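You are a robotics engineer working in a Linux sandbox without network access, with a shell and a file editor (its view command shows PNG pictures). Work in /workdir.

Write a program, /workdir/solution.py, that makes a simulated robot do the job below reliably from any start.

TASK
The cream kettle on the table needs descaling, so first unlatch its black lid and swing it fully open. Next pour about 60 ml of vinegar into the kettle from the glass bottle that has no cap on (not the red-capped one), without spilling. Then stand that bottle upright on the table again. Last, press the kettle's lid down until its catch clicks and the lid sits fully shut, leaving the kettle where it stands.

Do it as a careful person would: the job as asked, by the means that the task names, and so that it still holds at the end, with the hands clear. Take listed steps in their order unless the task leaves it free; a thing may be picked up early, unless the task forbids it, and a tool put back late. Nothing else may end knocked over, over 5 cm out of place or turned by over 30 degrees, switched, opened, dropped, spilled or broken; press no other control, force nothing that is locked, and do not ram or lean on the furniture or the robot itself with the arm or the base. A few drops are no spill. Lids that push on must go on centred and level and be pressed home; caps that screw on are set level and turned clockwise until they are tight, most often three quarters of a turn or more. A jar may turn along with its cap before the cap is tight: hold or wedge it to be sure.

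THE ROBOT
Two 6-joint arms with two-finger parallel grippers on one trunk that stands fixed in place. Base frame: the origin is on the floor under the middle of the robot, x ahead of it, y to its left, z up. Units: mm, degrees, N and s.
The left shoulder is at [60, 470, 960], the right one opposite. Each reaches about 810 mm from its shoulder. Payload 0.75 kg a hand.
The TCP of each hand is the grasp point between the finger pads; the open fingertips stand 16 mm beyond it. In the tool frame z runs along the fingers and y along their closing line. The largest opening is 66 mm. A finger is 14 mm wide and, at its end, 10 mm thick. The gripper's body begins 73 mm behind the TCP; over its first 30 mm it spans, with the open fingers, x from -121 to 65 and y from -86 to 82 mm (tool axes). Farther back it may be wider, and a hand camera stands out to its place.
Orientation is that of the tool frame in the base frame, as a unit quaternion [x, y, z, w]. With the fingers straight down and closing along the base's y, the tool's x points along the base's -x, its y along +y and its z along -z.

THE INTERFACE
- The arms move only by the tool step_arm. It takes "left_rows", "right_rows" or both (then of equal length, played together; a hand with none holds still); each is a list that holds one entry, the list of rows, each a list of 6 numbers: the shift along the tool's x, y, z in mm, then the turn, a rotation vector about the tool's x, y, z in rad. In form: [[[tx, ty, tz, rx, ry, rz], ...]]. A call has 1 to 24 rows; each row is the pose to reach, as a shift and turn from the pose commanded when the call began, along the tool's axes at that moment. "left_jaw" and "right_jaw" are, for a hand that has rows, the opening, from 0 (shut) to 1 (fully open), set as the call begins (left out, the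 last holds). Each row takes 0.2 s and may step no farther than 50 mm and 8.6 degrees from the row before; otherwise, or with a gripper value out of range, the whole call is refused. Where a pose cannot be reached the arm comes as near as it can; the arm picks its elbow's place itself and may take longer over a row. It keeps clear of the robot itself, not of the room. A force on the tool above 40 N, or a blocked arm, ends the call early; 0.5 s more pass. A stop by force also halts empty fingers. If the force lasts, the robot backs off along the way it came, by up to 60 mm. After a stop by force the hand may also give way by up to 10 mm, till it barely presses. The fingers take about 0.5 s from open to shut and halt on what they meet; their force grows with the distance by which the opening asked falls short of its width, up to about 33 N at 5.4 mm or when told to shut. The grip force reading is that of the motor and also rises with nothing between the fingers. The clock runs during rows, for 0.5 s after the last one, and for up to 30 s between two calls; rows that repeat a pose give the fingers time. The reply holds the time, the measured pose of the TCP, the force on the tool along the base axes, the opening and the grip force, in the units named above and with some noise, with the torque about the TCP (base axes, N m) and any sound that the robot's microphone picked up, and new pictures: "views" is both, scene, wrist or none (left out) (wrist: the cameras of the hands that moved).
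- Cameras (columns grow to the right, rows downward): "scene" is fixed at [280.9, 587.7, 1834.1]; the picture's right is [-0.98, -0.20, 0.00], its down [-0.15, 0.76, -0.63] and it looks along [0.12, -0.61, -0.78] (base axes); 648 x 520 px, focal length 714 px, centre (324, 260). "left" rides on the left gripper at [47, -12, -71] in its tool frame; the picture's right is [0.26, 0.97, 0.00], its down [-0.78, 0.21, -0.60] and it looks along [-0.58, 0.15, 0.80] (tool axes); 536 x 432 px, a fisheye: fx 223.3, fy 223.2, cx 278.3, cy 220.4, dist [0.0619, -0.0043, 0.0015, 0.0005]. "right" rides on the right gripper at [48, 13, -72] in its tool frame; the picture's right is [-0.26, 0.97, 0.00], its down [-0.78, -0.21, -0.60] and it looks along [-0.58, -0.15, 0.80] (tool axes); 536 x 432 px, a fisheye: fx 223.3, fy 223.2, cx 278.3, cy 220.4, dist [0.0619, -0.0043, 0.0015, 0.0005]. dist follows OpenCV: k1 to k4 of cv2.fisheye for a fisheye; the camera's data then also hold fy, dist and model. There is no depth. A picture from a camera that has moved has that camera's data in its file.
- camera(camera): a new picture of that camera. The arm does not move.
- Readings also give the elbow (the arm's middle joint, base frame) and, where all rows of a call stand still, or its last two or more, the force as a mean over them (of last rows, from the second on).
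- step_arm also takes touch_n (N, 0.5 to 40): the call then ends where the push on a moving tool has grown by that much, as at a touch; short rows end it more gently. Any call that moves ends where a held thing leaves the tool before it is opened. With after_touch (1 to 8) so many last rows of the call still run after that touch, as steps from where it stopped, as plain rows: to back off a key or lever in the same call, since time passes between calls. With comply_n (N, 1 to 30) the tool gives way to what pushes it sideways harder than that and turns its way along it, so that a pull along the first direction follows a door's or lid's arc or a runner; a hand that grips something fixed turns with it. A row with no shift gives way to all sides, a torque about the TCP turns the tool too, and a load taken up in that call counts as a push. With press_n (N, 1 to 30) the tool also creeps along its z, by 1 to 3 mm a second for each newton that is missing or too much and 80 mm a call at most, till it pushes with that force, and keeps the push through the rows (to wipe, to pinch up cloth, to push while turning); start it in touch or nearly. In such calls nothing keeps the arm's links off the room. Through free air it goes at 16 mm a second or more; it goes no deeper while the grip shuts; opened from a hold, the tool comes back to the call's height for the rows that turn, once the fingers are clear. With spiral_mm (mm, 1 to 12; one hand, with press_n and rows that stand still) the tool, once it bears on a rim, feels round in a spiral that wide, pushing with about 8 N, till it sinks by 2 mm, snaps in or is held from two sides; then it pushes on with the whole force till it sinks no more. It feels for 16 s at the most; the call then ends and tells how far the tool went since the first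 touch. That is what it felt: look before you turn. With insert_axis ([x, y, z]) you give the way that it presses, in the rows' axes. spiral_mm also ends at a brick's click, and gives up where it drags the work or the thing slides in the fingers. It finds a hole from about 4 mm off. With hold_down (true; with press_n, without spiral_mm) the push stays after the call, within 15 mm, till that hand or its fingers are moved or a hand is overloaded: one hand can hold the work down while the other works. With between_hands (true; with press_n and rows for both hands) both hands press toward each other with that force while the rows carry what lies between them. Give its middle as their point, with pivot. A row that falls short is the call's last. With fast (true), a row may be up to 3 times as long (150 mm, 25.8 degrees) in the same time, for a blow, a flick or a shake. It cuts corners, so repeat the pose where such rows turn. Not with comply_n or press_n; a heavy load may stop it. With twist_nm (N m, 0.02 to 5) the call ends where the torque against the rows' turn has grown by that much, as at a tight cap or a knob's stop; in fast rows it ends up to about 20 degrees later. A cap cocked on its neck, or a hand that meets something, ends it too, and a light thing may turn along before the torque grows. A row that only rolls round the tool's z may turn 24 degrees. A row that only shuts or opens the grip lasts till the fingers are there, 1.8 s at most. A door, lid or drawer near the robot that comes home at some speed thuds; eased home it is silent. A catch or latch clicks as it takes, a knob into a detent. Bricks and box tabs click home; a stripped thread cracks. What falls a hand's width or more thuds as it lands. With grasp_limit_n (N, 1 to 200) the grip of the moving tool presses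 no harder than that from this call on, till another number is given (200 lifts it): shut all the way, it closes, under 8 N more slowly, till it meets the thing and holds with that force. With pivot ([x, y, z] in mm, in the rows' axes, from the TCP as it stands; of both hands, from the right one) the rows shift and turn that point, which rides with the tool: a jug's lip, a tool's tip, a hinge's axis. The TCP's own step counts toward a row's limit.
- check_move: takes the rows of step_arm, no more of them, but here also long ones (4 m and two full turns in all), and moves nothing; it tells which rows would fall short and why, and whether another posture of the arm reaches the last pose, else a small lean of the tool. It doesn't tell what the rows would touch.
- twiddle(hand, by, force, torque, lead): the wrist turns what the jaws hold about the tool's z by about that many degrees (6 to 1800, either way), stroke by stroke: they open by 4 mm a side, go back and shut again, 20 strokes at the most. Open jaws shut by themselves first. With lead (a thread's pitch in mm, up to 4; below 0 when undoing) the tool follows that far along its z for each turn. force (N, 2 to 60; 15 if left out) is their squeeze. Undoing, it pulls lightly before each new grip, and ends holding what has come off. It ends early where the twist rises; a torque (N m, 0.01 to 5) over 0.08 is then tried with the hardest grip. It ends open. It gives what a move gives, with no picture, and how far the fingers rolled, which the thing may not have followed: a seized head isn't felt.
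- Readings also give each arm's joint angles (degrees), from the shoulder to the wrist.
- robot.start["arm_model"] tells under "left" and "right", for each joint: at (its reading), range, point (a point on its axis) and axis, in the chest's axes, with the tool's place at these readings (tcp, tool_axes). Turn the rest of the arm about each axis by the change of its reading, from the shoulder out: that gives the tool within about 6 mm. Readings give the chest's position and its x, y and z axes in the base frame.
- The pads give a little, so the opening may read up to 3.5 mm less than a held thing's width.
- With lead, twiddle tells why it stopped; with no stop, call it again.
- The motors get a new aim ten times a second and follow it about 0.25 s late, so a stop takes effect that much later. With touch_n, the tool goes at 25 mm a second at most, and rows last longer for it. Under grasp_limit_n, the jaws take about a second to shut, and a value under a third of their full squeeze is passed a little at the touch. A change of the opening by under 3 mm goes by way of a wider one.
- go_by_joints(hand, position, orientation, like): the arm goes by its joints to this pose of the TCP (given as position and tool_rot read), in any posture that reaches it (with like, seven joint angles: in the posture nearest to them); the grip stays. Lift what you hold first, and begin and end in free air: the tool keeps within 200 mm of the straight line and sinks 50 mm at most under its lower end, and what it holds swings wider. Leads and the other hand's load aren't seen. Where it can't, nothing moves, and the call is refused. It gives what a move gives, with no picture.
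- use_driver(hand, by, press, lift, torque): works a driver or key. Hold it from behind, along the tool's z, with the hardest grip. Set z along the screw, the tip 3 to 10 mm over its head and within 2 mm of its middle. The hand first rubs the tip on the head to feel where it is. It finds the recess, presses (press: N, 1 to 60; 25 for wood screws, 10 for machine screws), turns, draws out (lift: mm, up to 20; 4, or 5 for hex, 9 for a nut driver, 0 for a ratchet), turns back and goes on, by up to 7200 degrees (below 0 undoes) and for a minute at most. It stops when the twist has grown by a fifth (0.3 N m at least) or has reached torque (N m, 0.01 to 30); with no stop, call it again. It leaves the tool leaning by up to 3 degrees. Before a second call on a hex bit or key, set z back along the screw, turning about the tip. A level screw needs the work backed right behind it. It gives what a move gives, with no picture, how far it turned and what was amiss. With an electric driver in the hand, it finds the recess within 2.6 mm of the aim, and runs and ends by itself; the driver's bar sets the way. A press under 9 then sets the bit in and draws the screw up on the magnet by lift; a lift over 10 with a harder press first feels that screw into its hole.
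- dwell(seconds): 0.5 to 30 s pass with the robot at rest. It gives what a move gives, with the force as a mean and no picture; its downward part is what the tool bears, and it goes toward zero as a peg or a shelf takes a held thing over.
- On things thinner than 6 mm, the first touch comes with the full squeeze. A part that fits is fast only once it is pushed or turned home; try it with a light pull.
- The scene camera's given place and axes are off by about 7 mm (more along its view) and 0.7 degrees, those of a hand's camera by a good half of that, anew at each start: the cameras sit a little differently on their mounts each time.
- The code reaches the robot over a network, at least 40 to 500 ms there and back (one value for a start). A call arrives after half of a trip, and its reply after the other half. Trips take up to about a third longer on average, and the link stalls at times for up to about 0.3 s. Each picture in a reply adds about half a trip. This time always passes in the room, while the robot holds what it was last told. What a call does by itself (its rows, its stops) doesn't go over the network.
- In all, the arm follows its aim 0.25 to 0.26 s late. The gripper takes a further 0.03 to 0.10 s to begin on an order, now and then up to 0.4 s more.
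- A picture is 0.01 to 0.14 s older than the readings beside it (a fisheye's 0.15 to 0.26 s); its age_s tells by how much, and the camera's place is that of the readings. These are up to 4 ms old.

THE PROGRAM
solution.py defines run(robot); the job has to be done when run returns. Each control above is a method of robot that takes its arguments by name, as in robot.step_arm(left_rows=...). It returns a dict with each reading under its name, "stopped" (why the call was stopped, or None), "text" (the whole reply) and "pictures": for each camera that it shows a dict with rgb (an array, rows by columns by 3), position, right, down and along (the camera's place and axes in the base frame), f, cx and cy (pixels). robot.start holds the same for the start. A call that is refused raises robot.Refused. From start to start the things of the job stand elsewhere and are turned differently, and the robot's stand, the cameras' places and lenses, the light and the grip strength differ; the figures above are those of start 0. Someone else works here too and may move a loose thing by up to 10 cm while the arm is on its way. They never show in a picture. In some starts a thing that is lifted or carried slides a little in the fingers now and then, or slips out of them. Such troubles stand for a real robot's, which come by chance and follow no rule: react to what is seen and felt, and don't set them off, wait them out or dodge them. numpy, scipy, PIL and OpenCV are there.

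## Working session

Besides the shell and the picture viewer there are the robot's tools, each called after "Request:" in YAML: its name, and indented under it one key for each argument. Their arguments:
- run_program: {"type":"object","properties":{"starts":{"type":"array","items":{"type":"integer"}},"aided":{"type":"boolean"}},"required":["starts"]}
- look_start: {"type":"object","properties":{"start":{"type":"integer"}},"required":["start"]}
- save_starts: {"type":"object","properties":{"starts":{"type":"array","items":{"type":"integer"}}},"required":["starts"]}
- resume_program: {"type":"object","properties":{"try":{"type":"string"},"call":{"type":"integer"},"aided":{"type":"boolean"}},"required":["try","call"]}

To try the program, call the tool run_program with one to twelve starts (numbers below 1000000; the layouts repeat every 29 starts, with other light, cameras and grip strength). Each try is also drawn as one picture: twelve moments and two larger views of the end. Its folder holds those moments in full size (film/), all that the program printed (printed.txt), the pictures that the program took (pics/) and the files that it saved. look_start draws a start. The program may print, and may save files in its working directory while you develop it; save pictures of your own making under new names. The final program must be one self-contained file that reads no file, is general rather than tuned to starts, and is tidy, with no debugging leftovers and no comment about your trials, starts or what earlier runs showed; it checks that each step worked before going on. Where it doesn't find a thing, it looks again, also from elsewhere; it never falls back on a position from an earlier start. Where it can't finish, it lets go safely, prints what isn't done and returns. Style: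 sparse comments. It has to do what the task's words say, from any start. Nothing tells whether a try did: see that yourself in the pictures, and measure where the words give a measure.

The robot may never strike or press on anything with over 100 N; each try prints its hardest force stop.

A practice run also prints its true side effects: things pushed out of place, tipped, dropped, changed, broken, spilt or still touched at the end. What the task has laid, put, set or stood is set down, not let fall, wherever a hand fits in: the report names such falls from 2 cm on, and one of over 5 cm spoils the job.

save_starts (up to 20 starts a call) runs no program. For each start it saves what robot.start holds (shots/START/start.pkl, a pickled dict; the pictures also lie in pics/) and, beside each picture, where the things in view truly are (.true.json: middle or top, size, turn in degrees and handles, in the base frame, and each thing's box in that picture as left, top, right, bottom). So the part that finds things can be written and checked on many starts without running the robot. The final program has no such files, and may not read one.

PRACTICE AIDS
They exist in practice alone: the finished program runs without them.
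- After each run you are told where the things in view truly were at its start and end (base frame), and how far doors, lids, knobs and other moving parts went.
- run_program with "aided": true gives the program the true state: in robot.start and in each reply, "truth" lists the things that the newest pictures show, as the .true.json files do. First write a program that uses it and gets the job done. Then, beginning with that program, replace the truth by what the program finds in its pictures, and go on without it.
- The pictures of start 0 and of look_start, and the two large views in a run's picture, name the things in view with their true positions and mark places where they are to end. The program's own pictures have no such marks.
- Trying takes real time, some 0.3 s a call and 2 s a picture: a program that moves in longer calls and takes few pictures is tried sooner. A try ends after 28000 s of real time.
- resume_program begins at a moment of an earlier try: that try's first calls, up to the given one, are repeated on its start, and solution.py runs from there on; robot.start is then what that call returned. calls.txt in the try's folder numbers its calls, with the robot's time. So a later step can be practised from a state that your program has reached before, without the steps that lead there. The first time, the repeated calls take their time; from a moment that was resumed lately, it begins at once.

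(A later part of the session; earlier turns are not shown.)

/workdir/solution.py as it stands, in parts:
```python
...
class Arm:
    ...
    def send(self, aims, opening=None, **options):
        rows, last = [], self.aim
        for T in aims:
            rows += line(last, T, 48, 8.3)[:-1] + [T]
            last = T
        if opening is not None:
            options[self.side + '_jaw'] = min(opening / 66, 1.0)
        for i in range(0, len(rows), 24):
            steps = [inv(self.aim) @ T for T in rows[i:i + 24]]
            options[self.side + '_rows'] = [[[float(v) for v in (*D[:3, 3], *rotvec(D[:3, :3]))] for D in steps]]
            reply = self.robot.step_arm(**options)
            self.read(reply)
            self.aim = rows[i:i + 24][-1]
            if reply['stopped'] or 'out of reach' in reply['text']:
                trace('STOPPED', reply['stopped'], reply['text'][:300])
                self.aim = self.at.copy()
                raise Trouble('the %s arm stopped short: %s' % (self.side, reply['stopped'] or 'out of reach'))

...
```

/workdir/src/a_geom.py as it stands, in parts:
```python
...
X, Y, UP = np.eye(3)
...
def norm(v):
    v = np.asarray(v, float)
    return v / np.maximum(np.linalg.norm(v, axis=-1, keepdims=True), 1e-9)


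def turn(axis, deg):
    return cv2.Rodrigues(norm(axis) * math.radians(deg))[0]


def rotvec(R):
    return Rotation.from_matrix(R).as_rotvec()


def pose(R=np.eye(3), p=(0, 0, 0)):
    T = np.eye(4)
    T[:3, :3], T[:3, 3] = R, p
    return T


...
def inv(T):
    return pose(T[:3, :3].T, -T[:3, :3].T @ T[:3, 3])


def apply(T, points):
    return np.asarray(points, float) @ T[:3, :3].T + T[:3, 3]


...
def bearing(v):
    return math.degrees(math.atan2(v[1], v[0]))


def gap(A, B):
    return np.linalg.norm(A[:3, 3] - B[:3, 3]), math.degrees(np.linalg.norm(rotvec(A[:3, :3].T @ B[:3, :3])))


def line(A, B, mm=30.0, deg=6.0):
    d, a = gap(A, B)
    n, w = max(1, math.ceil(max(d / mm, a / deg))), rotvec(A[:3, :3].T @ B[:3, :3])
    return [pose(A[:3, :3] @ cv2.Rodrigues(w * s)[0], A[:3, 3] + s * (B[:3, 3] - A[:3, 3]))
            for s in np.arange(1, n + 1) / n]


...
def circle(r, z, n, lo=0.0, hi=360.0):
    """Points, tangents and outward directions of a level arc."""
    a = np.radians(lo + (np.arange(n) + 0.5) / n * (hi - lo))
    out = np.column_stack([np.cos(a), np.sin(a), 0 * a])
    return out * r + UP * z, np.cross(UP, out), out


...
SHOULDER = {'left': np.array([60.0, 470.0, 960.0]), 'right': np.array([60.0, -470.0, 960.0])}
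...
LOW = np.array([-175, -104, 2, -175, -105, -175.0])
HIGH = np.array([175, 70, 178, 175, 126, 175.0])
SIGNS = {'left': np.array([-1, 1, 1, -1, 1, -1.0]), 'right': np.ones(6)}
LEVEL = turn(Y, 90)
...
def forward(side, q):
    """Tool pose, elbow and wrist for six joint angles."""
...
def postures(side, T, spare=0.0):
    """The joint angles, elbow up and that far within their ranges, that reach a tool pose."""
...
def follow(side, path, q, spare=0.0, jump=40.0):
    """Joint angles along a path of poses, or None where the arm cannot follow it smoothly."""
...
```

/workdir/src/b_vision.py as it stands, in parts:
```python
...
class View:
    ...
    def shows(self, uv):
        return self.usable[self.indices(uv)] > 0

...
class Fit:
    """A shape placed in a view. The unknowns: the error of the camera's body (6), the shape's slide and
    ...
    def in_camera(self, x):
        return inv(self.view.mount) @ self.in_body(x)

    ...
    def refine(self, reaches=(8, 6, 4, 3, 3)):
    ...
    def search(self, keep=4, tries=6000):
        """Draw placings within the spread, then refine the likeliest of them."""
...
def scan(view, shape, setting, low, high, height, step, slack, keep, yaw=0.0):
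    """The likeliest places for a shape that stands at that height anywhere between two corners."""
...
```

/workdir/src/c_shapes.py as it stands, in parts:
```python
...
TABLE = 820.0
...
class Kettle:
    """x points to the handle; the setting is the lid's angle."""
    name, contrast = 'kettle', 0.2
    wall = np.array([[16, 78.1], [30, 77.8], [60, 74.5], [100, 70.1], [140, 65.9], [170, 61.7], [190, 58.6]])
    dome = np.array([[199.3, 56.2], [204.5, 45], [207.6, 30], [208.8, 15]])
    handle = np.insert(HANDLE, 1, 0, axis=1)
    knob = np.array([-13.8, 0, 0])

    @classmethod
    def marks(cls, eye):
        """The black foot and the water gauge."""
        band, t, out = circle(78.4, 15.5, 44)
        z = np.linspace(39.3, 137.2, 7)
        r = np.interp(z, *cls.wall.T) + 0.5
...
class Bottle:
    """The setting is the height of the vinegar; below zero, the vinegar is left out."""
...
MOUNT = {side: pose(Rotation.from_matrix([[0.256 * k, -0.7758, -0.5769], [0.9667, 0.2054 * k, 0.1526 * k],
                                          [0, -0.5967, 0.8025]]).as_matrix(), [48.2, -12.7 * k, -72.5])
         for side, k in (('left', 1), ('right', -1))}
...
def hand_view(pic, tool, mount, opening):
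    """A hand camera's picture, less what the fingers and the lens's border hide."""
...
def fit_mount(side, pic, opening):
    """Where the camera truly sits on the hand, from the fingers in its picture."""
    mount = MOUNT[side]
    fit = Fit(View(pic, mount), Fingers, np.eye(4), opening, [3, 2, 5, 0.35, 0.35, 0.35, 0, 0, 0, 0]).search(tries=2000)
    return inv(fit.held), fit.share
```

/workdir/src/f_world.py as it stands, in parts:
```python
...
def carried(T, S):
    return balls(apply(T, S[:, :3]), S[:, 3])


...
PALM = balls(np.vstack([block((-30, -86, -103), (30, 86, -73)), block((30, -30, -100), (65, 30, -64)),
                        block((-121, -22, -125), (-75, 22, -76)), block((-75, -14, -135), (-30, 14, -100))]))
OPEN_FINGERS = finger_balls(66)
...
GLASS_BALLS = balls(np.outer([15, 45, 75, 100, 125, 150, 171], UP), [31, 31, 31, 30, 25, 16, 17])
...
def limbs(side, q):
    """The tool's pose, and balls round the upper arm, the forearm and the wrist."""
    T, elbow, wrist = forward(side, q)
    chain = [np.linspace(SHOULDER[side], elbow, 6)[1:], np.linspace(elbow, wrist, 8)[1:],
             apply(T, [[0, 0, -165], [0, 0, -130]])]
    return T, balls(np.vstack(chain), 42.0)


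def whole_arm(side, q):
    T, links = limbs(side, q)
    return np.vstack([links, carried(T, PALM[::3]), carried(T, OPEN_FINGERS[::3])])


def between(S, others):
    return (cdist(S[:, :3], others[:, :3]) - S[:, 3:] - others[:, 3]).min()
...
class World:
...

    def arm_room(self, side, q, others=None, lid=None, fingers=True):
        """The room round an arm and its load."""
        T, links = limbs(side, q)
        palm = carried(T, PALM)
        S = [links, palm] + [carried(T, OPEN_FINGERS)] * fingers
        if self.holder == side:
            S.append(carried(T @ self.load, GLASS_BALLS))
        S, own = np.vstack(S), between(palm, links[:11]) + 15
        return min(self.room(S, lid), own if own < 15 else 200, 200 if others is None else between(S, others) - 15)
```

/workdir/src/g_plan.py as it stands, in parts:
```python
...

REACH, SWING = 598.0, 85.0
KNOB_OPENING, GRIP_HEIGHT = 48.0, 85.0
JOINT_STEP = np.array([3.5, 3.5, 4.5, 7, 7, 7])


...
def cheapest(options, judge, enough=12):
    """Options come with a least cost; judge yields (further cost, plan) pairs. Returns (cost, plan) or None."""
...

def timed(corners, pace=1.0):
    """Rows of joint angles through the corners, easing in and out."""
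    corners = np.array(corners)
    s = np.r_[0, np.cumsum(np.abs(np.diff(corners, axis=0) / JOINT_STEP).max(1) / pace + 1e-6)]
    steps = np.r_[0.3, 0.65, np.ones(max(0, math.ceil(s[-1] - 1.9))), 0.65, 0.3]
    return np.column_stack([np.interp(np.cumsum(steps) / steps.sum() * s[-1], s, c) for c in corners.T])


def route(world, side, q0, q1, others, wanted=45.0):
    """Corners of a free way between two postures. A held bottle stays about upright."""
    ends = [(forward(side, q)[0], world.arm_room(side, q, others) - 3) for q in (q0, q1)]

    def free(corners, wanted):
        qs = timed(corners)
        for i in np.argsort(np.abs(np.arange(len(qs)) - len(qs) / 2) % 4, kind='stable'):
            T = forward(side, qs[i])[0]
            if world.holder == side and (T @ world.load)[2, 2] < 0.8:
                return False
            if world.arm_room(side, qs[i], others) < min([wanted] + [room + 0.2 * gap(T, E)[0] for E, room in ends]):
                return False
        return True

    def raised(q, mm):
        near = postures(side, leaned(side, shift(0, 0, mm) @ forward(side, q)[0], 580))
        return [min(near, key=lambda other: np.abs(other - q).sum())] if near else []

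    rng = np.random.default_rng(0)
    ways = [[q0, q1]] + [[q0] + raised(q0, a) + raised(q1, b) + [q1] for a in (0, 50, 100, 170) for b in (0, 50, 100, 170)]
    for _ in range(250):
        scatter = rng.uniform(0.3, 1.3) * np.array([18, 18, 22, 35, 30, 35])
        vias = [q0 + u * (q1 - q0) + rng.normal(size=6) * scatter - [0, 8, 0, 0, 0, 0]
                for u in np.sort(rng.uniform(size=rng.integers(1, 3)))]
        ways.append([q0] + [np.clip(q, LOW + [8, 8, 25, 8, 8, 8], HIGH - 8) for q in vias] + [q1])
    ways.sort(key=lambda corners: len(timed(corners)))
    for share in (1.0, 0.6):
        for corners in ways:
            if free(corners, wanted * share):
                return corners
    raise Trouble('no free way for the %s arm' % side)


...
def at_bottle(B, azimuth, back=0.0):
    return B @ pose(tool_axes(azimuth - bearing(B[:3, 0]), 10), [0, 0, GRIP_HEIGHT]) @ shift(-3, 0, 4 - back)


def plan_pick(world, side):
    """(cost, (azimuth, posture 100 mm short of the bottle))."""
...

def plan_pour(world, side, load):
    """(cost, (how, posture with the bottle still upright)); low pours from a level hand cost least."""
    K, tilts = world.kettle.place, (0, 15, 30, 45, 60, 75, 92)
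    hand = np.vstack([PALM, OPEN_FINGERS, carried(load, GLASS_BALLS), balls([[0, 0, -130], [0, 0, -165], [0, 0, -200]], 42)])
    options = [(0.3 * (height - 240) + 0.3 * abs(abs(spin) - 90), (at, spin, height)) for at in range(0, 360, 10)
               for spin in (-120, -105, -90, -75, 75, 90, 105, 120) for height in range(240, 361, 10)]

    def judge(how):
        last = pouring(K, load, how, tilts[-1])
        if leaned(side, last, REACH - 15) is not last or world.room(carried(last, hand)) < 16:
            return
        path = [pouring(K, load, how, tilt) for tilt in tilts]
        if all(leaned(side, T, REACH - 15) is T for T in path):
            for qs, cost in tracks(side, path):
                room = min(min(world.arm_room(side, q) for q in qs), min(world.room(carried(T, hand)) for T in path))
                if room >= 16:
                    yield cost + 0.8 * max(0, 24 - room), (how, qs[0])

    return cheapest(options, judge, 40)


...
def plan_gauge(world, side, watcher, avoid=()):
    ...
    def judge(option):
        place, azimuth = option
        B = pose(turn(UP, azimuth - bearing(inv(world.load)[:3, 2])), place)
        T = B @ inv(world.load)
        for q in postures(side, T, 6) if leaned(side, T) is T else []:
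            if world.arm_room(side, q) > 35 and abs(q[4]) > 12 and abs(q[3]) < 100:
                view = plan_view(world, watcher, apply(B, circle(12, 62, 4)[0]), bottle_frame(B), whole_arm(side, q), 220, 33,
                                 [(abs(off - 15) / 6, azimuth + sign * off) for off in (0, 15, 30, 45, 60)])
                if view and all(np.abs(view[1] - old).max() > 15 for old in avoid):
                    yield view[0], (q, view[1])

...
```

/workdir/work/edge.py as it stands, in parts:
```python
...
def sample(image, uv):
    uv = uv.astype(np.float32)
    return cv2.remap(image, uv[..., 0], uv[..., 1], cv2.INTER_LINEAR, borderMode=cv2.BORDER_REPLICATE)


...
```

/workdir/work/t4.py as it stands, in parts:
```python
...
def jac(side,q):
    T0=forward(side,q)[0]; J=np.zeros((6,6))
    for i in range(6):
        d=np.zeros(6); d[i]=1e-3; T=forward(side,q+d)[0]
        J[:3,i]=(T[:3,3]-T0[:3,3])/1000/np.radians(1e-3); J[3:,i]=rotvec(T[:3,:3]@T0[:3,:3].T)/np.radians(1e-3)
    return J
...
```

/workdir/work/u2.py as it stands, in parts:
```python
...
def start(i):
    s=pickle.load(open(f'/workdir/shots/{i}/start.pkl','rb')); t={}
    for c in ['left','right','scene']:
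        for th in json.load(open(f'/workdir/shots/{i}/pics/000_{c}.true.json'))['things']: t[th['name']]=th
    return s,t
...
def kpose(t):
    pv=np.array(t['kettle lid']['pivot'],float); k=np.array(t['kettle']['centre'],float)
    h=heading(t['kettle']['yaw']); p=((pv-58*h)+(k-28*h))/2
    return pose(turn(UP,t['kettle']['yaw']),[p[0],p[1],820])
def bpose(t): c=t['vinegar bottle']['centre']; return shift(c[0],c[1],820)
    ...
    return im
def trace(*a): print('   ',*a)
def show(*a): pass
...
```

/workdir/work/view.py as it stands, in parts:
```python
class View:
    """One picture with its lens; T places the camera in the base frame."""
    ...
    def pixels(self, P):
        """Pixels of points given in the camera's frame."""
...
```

```bash
cd /workdir/src; python3 - <<'E'
s=open('c_shapes.py').read()
s=s.replace("np.insert(HANDLE, 1, 0, axis=1)","""np.insert([[66, 179.4], [100.3, 177.4], [111, 175], [117.8, 169.2], [120.5, 160.1], [126, 77.4],
                        [124.7, 62.2], [118.4, 51.2], [107.1, 44.6], [84, 37.1]], 1, 0, axis=1)""")
s=s.replace("SPOUT","[80.1, 79, 76.2, 70, 64.9, 59.9, 58.1, 57.4, 58.9]")
s=s.replace("""    return inv(fit.held), fit.share""","""    return inv(fit.held)""").replace("""    mount = MOUNT[side]
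    fit = Fit(View(pic, mount), Fingers, np.eye(4), opening, [3, 2, 5, 0.35, 0.35, 0.35, 0, 0, 0, 0]).search(tries=2000)
    return inv(fit.held)""","""    fit = Fit(View(pic, MOUNT[side]), Fingers, np.eye(4), opening, [3, 2, 5, 0.35, 0.35, 0.35, 0, 0, 0, 0])
    return inv(fit.search(tries=2000).held)""")
open('c_shapes.py','w').write(s)
E
cat > d_find.py <<'E'


# ---- Finding the things anywhere on the table ----

REGION = np.array([[200.0, -540.0], [740.0, 450.0]])
SCENE_ERROR, HAND_ERROR = [5, 5, 9, 0.5, 0.5, 0.5], [8, 8, 8, 3, 3, 3]
LEAST, LIKELY, SURE = 0.15, 0.25, 0.33
FULL = 82.0


def merit(fit):
    return fit.merit if fit else -1.0


def body_error(view):
    return SCENE_ERROR if view.dist is None else HAND_ERROR


def find_kettle(view, lid=0.0, region=REGION):
    fits = []
    for p, _ in scan(view, Kettle, lid, *region, TABLE, 7.5, 4, 3):
        turns = [(scan(view, Kettle, lid, p - 45, p + 44, TABLE, 4.5, 3, 1, yaw), yaw) for yaw in range(0, 360, 15)]
        for _, place, yaw in sorted([(-best[0][1], tuple(best[0][0]), yaw) for best, yaw in turns if best])[:2]:
            fits.append(Fit(view, Kettle, pose(turn(UP, yaw), place), lid, body_error(view) + [15, 15, 10, 0]).refine())
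    best = max(fits, key=merit, default=None)
    return best and Fit(view, Kettle, best.place, lid, body_error(view) + [4, 4, 6, 0]).search()


def capped(fit):
    top = np.vstack([circle(r, z, 6)[0] for r in (4, 10) for z in (172, 180)])
    uv = fit.view.pixels(apply(fit.in_camera(fit.x), top))
    rgb = sample(fit.view.smooth, uv[None])[0][fit.view.shows(uv)]
    return np.sum(rgb[:, 0] > 1.5 * rgb[:, 1:].max(1) + 10) > 5


def find_bottle(view, level=FULL, region=REGION):
    fits = [Fit(view, Bottle, pose(p=p), level, body_error(view) + [8, 8, 0, 3]).refine((4, 3, 3, 2, 2))
            for p, _ in scan(view, Bottle, level, *region, TABLE, 3, 2, 8)]
    return max((fit for fit in fits if not capped(fit)), key=merit, default=None)


def vinegar_level(fit):
    """The height of the vinegar, from the rim of its blue-tinted surface; None where that is unclear."""
    view, T, levels = fit.view, fit.in_camera(fit.x), np.arange(25, 100, 0.5)
    rgb, near = cv2.GaussianBlur(view.rgb, (0, 0), 0.8) + 12, bearing(inv(T)[:3, 3])
    arcs = [circle(Bottle.bore, 0, 15, a - 45, a + 45)[0] + levels[:, None, None] * UP for a in (near, near + 180)]
    blue = np.array([sample(np.log(rgb[..., 1:].mean(2) / rgb[..., 0]), view.pixels(apply(T, arc))) for arc in arcs])
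    top = np.percentile(blue, 95)
    label = np.median(blue[0, (levels > 42) & (levels < 78)], 0) < top - 0.15
    front, back = np.clip(blue, top - 0.09, top)
    steps = ((front[10:] - front[:-10]) * ~label + back[:-10] - back[10:]).mean(1)
    peak = np.abs(np.arange(len(steps)) - steps.argmax()) < 14
    trace('level steps', steps.max().round(3), steps[~peak].max().round(3), label.mean().round(2))
    if steps.max() > max(0.035, 1.5 * steps[~peak].max()):
        return np.average(levels[5:-5], weights=np.maximum(steps - 0.6 * steps.max(), 0) * peak)
E
cat > e_arm.py <<'E'


# ---- Driving an arm ----

class Trouble(Exception):
    pass


class Overload(Trouble):
    pass


class Astray(Trouble):
    pass


class Arm:
    """Moves so that the readings, not the commands, follow a path: it allows for sag and joint friction."""

    def __init__(self, robot, side):
        self.robot, self.side, self.heard = robot, side, ''
        self.read(robot.start)
        self.aim, self.home = self.at.copy(), self.q.copy()
        self.trim, self.drag = np.zeros(6), np.zeros(6)
        pic = robot.start['pictures'][side]
        self.given = inv(self.at) @ View(pic).body
        self.lens = hand_view(pic, self.at, fit_mount(side, pic, self.opening), self.opening)

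    def read(self, reply):
        side = self.side
        self.at = pose(Rotation.from_quat(reply[side + '_tool_rot']).as_matrix(), reply[side + '_position'])
        q = np.delete(reply[side + '_joint angles'], 2) * SIGNS[side]
        self.q = nearest(postures(side, self.at, -3) + [q + 0.5], q)
        self.opening = reply[side + '_opening']
        self.heard += reply['text']
        trace(setattr(self, 'force', np.array(reply[side + '_wrist_force'])), quiet=True)

    def send(self, aims, opening=None, **options):
        rows = []
        for T in aims:
            rows += line(rows[-1] if rows else self.aim, T, 48, 8.3)
        if opening is not None:
            options[self.side + '_jaw'] = min(opening / 66, 1.0)
        for i in range(0, len(rows), 24):
            steps = [inv(self.aim) @ T for T in rows[i:i + 24]]
            options[self.side + '_rows'] = [[[float(v) for v in (*D[:3, 3], *rotvec(D[:3, :3]))] for D in steps]]
            try:
                reply = self.robot.step_arm(**options)
            except self.robot.Refused as refusal:
                raise Trouble(refusal)
            self.read(reply)
            self.aim, why = tidy(rows[i:i + 24][-1]), reply['stopped']
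            if why or 'out of reach' in reply['text']:
                trace('STOPPED', why, self.q.round(), [l for l in reply['text'].split('\n') if 'reach' in l])
                self.aim = self.at.copy()
                kind = Astray if not why else Overload if 'force' in why else Trouble
                raise kind(why or 'the %s arm fell short' % self.side)

    def aims_along(self, qs, pace):
        """The more the arm is stretched, the more its friction reads as force, and the shorter its steps."""
        aims, last = [], self.q
        before = nearest(postures(self.side, self.aim, -3) + [self.q + 3], self.q)
        for q in qs:
            self.drag, last = np.clip(self.drag + (q - last) / 0.3, -1, 1), q
            out = np.linalg.norm((forward(self.side, q)[2] - SHOULDER[self.side])[:2])
            friction, sag = np.array([0.05, 0.0021 * out, 0.35, 0.1, 0.25, 0.1]), 0.004 * (out - 150)
            ahead = np.clip(q + self.trim + friction * self.drag - [0, sag, 0, 0, 0, 0], LOW + 0.5, HIGH - 0.5)
            count = 1 + int(np.abs(ahead - before)[1:3].max() / (pace * np.interp(q[2], [52, 80], [1.7, 7])))
            aims += [forward(self.side, step)[0] for step in np.linspace(before, ahead, count + 1)[1:]]
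            before = ahead
        return aims + aims[-1:]

    def run(self, qs, learn=0.5, **options):
        """Follow a path of joint angles; after a stop by force, go on more slowly."""
        for pace in (1.0, 0.5, 0.25):
            try:
                self.send(self.aims_along(qs, pace), **options)
                break
            except Overload:
                if pace < 0.3:
                    raise
                qs = qs[np.abs(qs - self.q).max(1).argmin():]
                qs = np.vstack([timed([self.q, qs[0]], 0.4), qs])
        self.trim = np.clip(self.trim + learn * np.clip(qs[-1] - self.q, -1.5, 1.5), -4, 4)
        trace('run', self.side, len(qs), 'at', self.at[:3, 3].round(1), 'err', (self.at - forward(self.side, qs[-1])[0])[:3, 3].round(1), 'q', self.q.round(), 'trim', self.trim.round(1), 'F', self.force, 'open', self.opening)

    def glide(self, path, **options):
        qs = follow(self.side, path, self.q)
        if qs is None:
            raise Trouble('the %s arm cannot follow its path' % self.side)
        self.run(qs, **options)

    def move(self, T, mm=22.0, within=None):
        self.glide(line(self.at, T, mm, 5))
        for _ in range(4 if within else 0):
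            if gap(self.at, T)[0] > within:
                self.glide([T])

    def grip(self, opening, rows=5):
        self.send([self.aim] * rows, opening)

    def look(self):
        reply = self.robot.camera(camera=self.side)
        pic, self.heard = reply['pictures'][self.side], self.heard + reply['text']
        return hand_view(pic, View(pic).body @ inv(self.given), self.lens.mount, self.opening)
E
python3 - <<'E'
s=open('e_arm.py').read()
s=s.replace("tidy(rows[i:i + 24][-1])","rows[i:i + 24][-1]").replace("rows += line(rows[-1] if rows else self.aim, T, 48, 8.3)","rows += line(rows[-1] if rows else self.aim, T, 48, 8.3)[:-1] + [T]")
open('e_arm.py','w').write(s)
s=open('a_geom.py').read()
s=s.replace('''SIGNS = {''','''JOINT_STEP = np.array([3.5, 3.5, 4.5, 7, 7, 7])
SIGNS = {''')
s=s.rstrip('\n')+'''


def nearest(qs, q):
    return min(qs, key=lambda other: np.abs(other - q).sum())


def timed(corners, pace=1.0):
    """Rows of joint angles through the corners, easing in and out. A wrist that comes straight only bends."""
    corners = np.array(corners)
    for i, (a, b) in enumerate(zip(corners, corners[1:])):
        if a[4] * b[4] < 0:
            straight = np.tile(a + (b - a) * a[4] / (a[4] - b[4]), (4, 1))
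            straight[:, 4] = np.sign(a[4]) * np.array([10, 4, -4, -10])
            return np.vstack([timed([*corners[:i + 1], straight[0]], pace), straight[1:3],
                              timed([straight[3], *corners[i + 1:]], pace)])
    s = np.r_[0, np.cumsum(np.abs(np.diff(corners, axis=0) / JOINT_STEP).max(1) / pace + 1e-6)]
    steps = np.r_[0.3, 0.65, np.ones(max(0, math.ceil(s[-1] - 1.9))), 0.65, 0.3]
    return np.column_stack([np.interp(np.cumsum(steps) / steps.sum() * s[-1], s, c) for c in corners.T])
'''
open('a_geom.py','w').write(s)

s=open('f_world.py').read()
s=s.replace('''def whole_arm(side, q):
    T, links = limbs(side, q)
    return np.vstack([links, carried(T, PALM[::3]), carried(T, OPEN_FINGERS[::3])])


''','')
s=s.replace('''    def arm_room(''','''    def whole_arm(self, side, q):
        T, links = limbs(side, q)
        load = [carried(self.load, GLASS_BALLS + [0, 0, 0, 10])] if self.holder == side else []
        return np.vstack([links, carried(T, np.vstack([PALM[::3], OPEN_FINGERS[::3]] + load))])

    def arm_room(''')
open('f_world.py','w').write(s)

s=open('g_plan.py').read()
s=s.replace("JOINT_STEP = np.array([3.5, 3.5, 4.5, 7, 7, 7])\n","")
a=s.index('def timed('); b=s.index('def route(')
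s=s[:a]+s[b:]
s=s.replace("whole_arm(side, q), 220, 33,","world.whole_arm(side, q), 220, 35,")
s=s.replace("return [min(near, key=lambda other: np.abs(other - q).sum())] if near else []","return [nearest(near, q)] if near else []")
s=s.replace("""    ways.sort(key=lambda corners: len(timed(corners)))
""","""    ways = sorted((way for way in ways if all(abs(q[4]) > 10 for q in way[1:-1])), key=lambda way: len(timed(way)))
""")
s=s.replace("""            if world.holder == side and (T @ world.load)[2, 2] < 0.8:""","""            if world.holder == side and (T @ world.load)[2, 2] < min(0.8, (ends[0][0] @ world.load)[2, 2] - 0.03):""")
s=s.replace('''def plan_pour(world, side, load):
    """(cost, (how, posture with the bottle still upright)); low pours from a level hand cost least."""
    K, tilts = world.kettle.place, (0, 15, 30, 45, 60, 75, 92)''','''def plan_pour(world, side, like):
    """(cost, (how, postures from upright to tipped)); low pours from a level hand and a bent arm cost least."""
    K, load, tilts = world.kettle.place, world.load, (0, 15, 30, 45, 60, 75, 92)''')
s=s.replace('''                    yield cost + 0.8 * max(0, 24 - room), (how, qs[0])

    return cheapest(options, judge, 40)''','''                    strain = STRETCH * max(0, 62 - qs[:, 2].min()) + np.abs(qs[0] - like).sum() / 150
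                    yield cost + 0.8 * max(0, 24 - room) + strain, (how, qs)

    return cheapest(options, judge, 150)''')
s=s.replace("REACH, SWING = 598.0, 85.0","STRETCH = 1.0\nREACH, SWING = 598.0, 85.0")
open('g_plan.py','w').write(s)
E
cd ../work; sed -i 's/^def trace(\*a): print/def trace(*a,quiet=False): quiet or print/' u2.py; cat > t_pour2.py <<'E'
from u2 import *
import itertools
from t4 import jac
home=np.array([0,-19.2,90.9,0,108.9,0.])
def worst(side,q,held=1):
    J=jac(side,q); T,e,w=forward(side,q); o=lambda p:np.linalg.norm((p-SHOULDER[side])[:2])/1000
    W=np.vstack([J[:3],J[3:]*0.333]); M=(np.linalg.inv(W@W.T+0.046**2*np.eye(6))@W)[:3]
    c=np.array([0.27,0.9+(4.07+0.88*held)*o(w),1.86+abs(o(w)-o(e)),0.14,0.44,0.07])
    S=np.array(list(itertools.product((-1,1),repeat=6)))
    return np.linalg.norm((S*c)@M.T+[0,0,-4.5*held],axis=1).max()
for i in range(29):
    s,t=start(i); W=World(None); W.kettle.place=kpose(t); W.bottle.place=bpose(t); W.kettle.setting=82
    az=plan_pick(W,'right')[1][0]; W.holder,W.load='right',inv(at_bottle(np.eye(4),az)); out=[]
    for STRETCH in (0,0.7,1.5):
        t0=time.time(); c,(how,qs)=plan_pour(W,'right',np.array([30,0,90,0,-20,0.]))
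        out.append('%-17s q2 %3d F %2d c%2d %2ds'%(how,qs[:,2].min(),max(worst('right',q) for q in qs),c,time.time()-t0))
    print('%2d'%i,' | '.join(out),flush=True)
E
python3 t_pour2.py
```

```text
 0 (10, 90, 350)     q2  57 F 27 c40  3s | (10, 90, 350)     q2  57 F 27 c40  4s | (10, 90, 350)     q2  57 F 27 c40  3s
 1 (280, -90, 350)   q2  60 F 25 c37  2s | (280, -90, 350)   q2  60 F 25 c37  3s | (280, -90, 350)   q2  60 F 25 c37  2s
 2 (220, 105, 250)   q2  65 F 24 c11  4s | (220, 105, 250)   q2  65 F 24 c11  4s | (220, 105, 250)   q2  65 F 24 c11  4s
 3 (180, 90, 260)    q2  71 F 23 c11  1s | (180, 90, 260)    q2  71 F 23 c11  1s | (180, 90, 260)    q2  71 F 23 c11  1s
 4 (140, -105, 250)  q2  81 F 20 c11  6s | (140, -105, 250)  q2  81 F 20 c11  6s | (140, -105, 250)  q2  81 F 20 c11  5s
 5 (80, 105, 340)    q2  65 F 26 c38  4s | (80, 105, 340)    q2  65 F 26 c38  4s | (80, 105, 340)    q2  65 F 26 c38  4s
 6 (280, -90, 350)   q2  74 F 22 c35  4s | (280, -90, 350)   q2  74 F 22 c35  4s | (280, -90, 350)   q2  74 F 22 c35  4s
 7 (30, 105, 340)    q2  64 F 25 c39  5s | (30, 105, 340)    q2  64 F 25 c39  5s | (30, 105, 340)    q2  64 F 25 c39  5s
 8 (270, -90, 340)   q2  80 F 21 c34  3s | (270, -90, 340)   q2  80 F 21 c34  3s | (270, -90, 340)   q2  80 F 21 c34  4s
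 9 (100, -90, 260)   q2  90 F 19 c12  6s | (100, -90, 260)   q2  90 F 19 c12  4s | (100, -90, 260)   q2  90 F 19 c12  6s
10 (180, -90, 260)   q2  58 F 26 c16  1s | (180, -90, 260)   q2  58 F 26 c16  1s | (180, -90, 260)   q2  58 F 26 c16  1s
11 (30, -90, 340)    q2  67 F 24 c33  3s | (30, -90, 340)    q2  67 F 24 c33  3s | (30, -90, 340)    q2  67 F 24 c33  3s
12 (270, -90, 340)   q2  72 F 22 c34  3s | (270, -90, 340)   q2  72 F 22 c34  3s | (270, -90, 340)   q2  72 F 22 c34  2s
13 (270, -90, 340)   q2  75 F 22 c33  3s | (270, -90, 340)   q2  75 F 22 c33  3s | (270, -90, 340)   q2  75 F 22 c33  3s
14 (110, -105, 240)  q2  67 F 23 c11  3s | (110, -105, 240)  q2  67 F 23 c11  3s | (110, -105, 240)  q2  67 F 23 c11  4s
15 (10, 90, 350)     q2  62 F 24 c35  3s | (10, 90, 350)     q2  62 F 24 c35  3s | (10, 90, 350)     q2  62 F 24 c35  3s
16 (270, -90, 340)   q2  85 F 20 c34  3s | (270, -90, 340)   q2  85 F 20 c34  3s | (270, -90, 340)   q2  85 F 20 c34  4s
17 (130, -105, 240)  q2  59 F 26 c15  6s | (130, -105, 240)  q2  59 F 26 c15  5s | (130, -105, 240)  q2  59 F 26 c15  6s
18 (270, 105, 240)   q2  90 F 18 c10  2s | (270, 105, 240)   q2  90 F 18 c10  1s | (270, 105, 240)   q2  90 F 18 c10  1s
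19 (110, -105, 240)  q2  71 F 22 c11  3s | (110, -105, 240)  q2  71 F 22 c11  3s | (110, -105, 240)  q2  71 F 22 c11  3s
20 (180, 120, 240)   q2  63 F 26 c19  1s | (180, 120, 240)   q2  63 F 26 c19  1s | (180, 120, 240)   q2  63 F 26 c19  2s
21 (140, -105, 250)  q2  90 F 18 c11  5s | (140, -105, 250)  q2  90 F 18 c11  5s | (140, -105, 250)  q2  90 F 18 c11  5s
22 (270, -105, 320)  q2  77 F 21 c34  2s | (270, -105, 320)  q2  77 F 21 c34  3s | (270, -105, 320)  q2  77 F 21 c34  2s
23 (80, 90, 350)     q2  62 F 25 c38  2s | (80, 90, 350)     q2  62 F 25 c38  3s | (80, 90, 350)     q2  62 F 25 c38  2s
24 (330, 90, 340)    q2  60 F 25 c34  2s | (330, 90, 340)    q2  60 F 25 c34  3s | (330, 90, 340)    q2  60 F 25 c34  3s
25 (250, 105, 240)   q2  77 F 21 c11  4s | (250, 105, 240)   q2  77 F 21 c11  4s | (250, 105, 240)   q2  77 F 21 c11  4s
26 (330, 90, 340)    q2  66 F 24 c33  3s | (330, 90, 340)    q2  66 F 24 c33  3s | (330, 90, 340)    q2  66 F 24 c33  2s
27 (180, -90, 260)   q2  78 F 21 c17  2s | (180, -90, 260)   q2  78 F 21 c17  2s | (180, -90, 260)   q2  78 F 21 c17  1s
28 (140, -105, 250)  q2  69 F 23 c11  4s | (140, -105, 250)  q2  69 F 23 c11  5s | (140, -105, 250)  q2  69 F 23 c11  5s
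```

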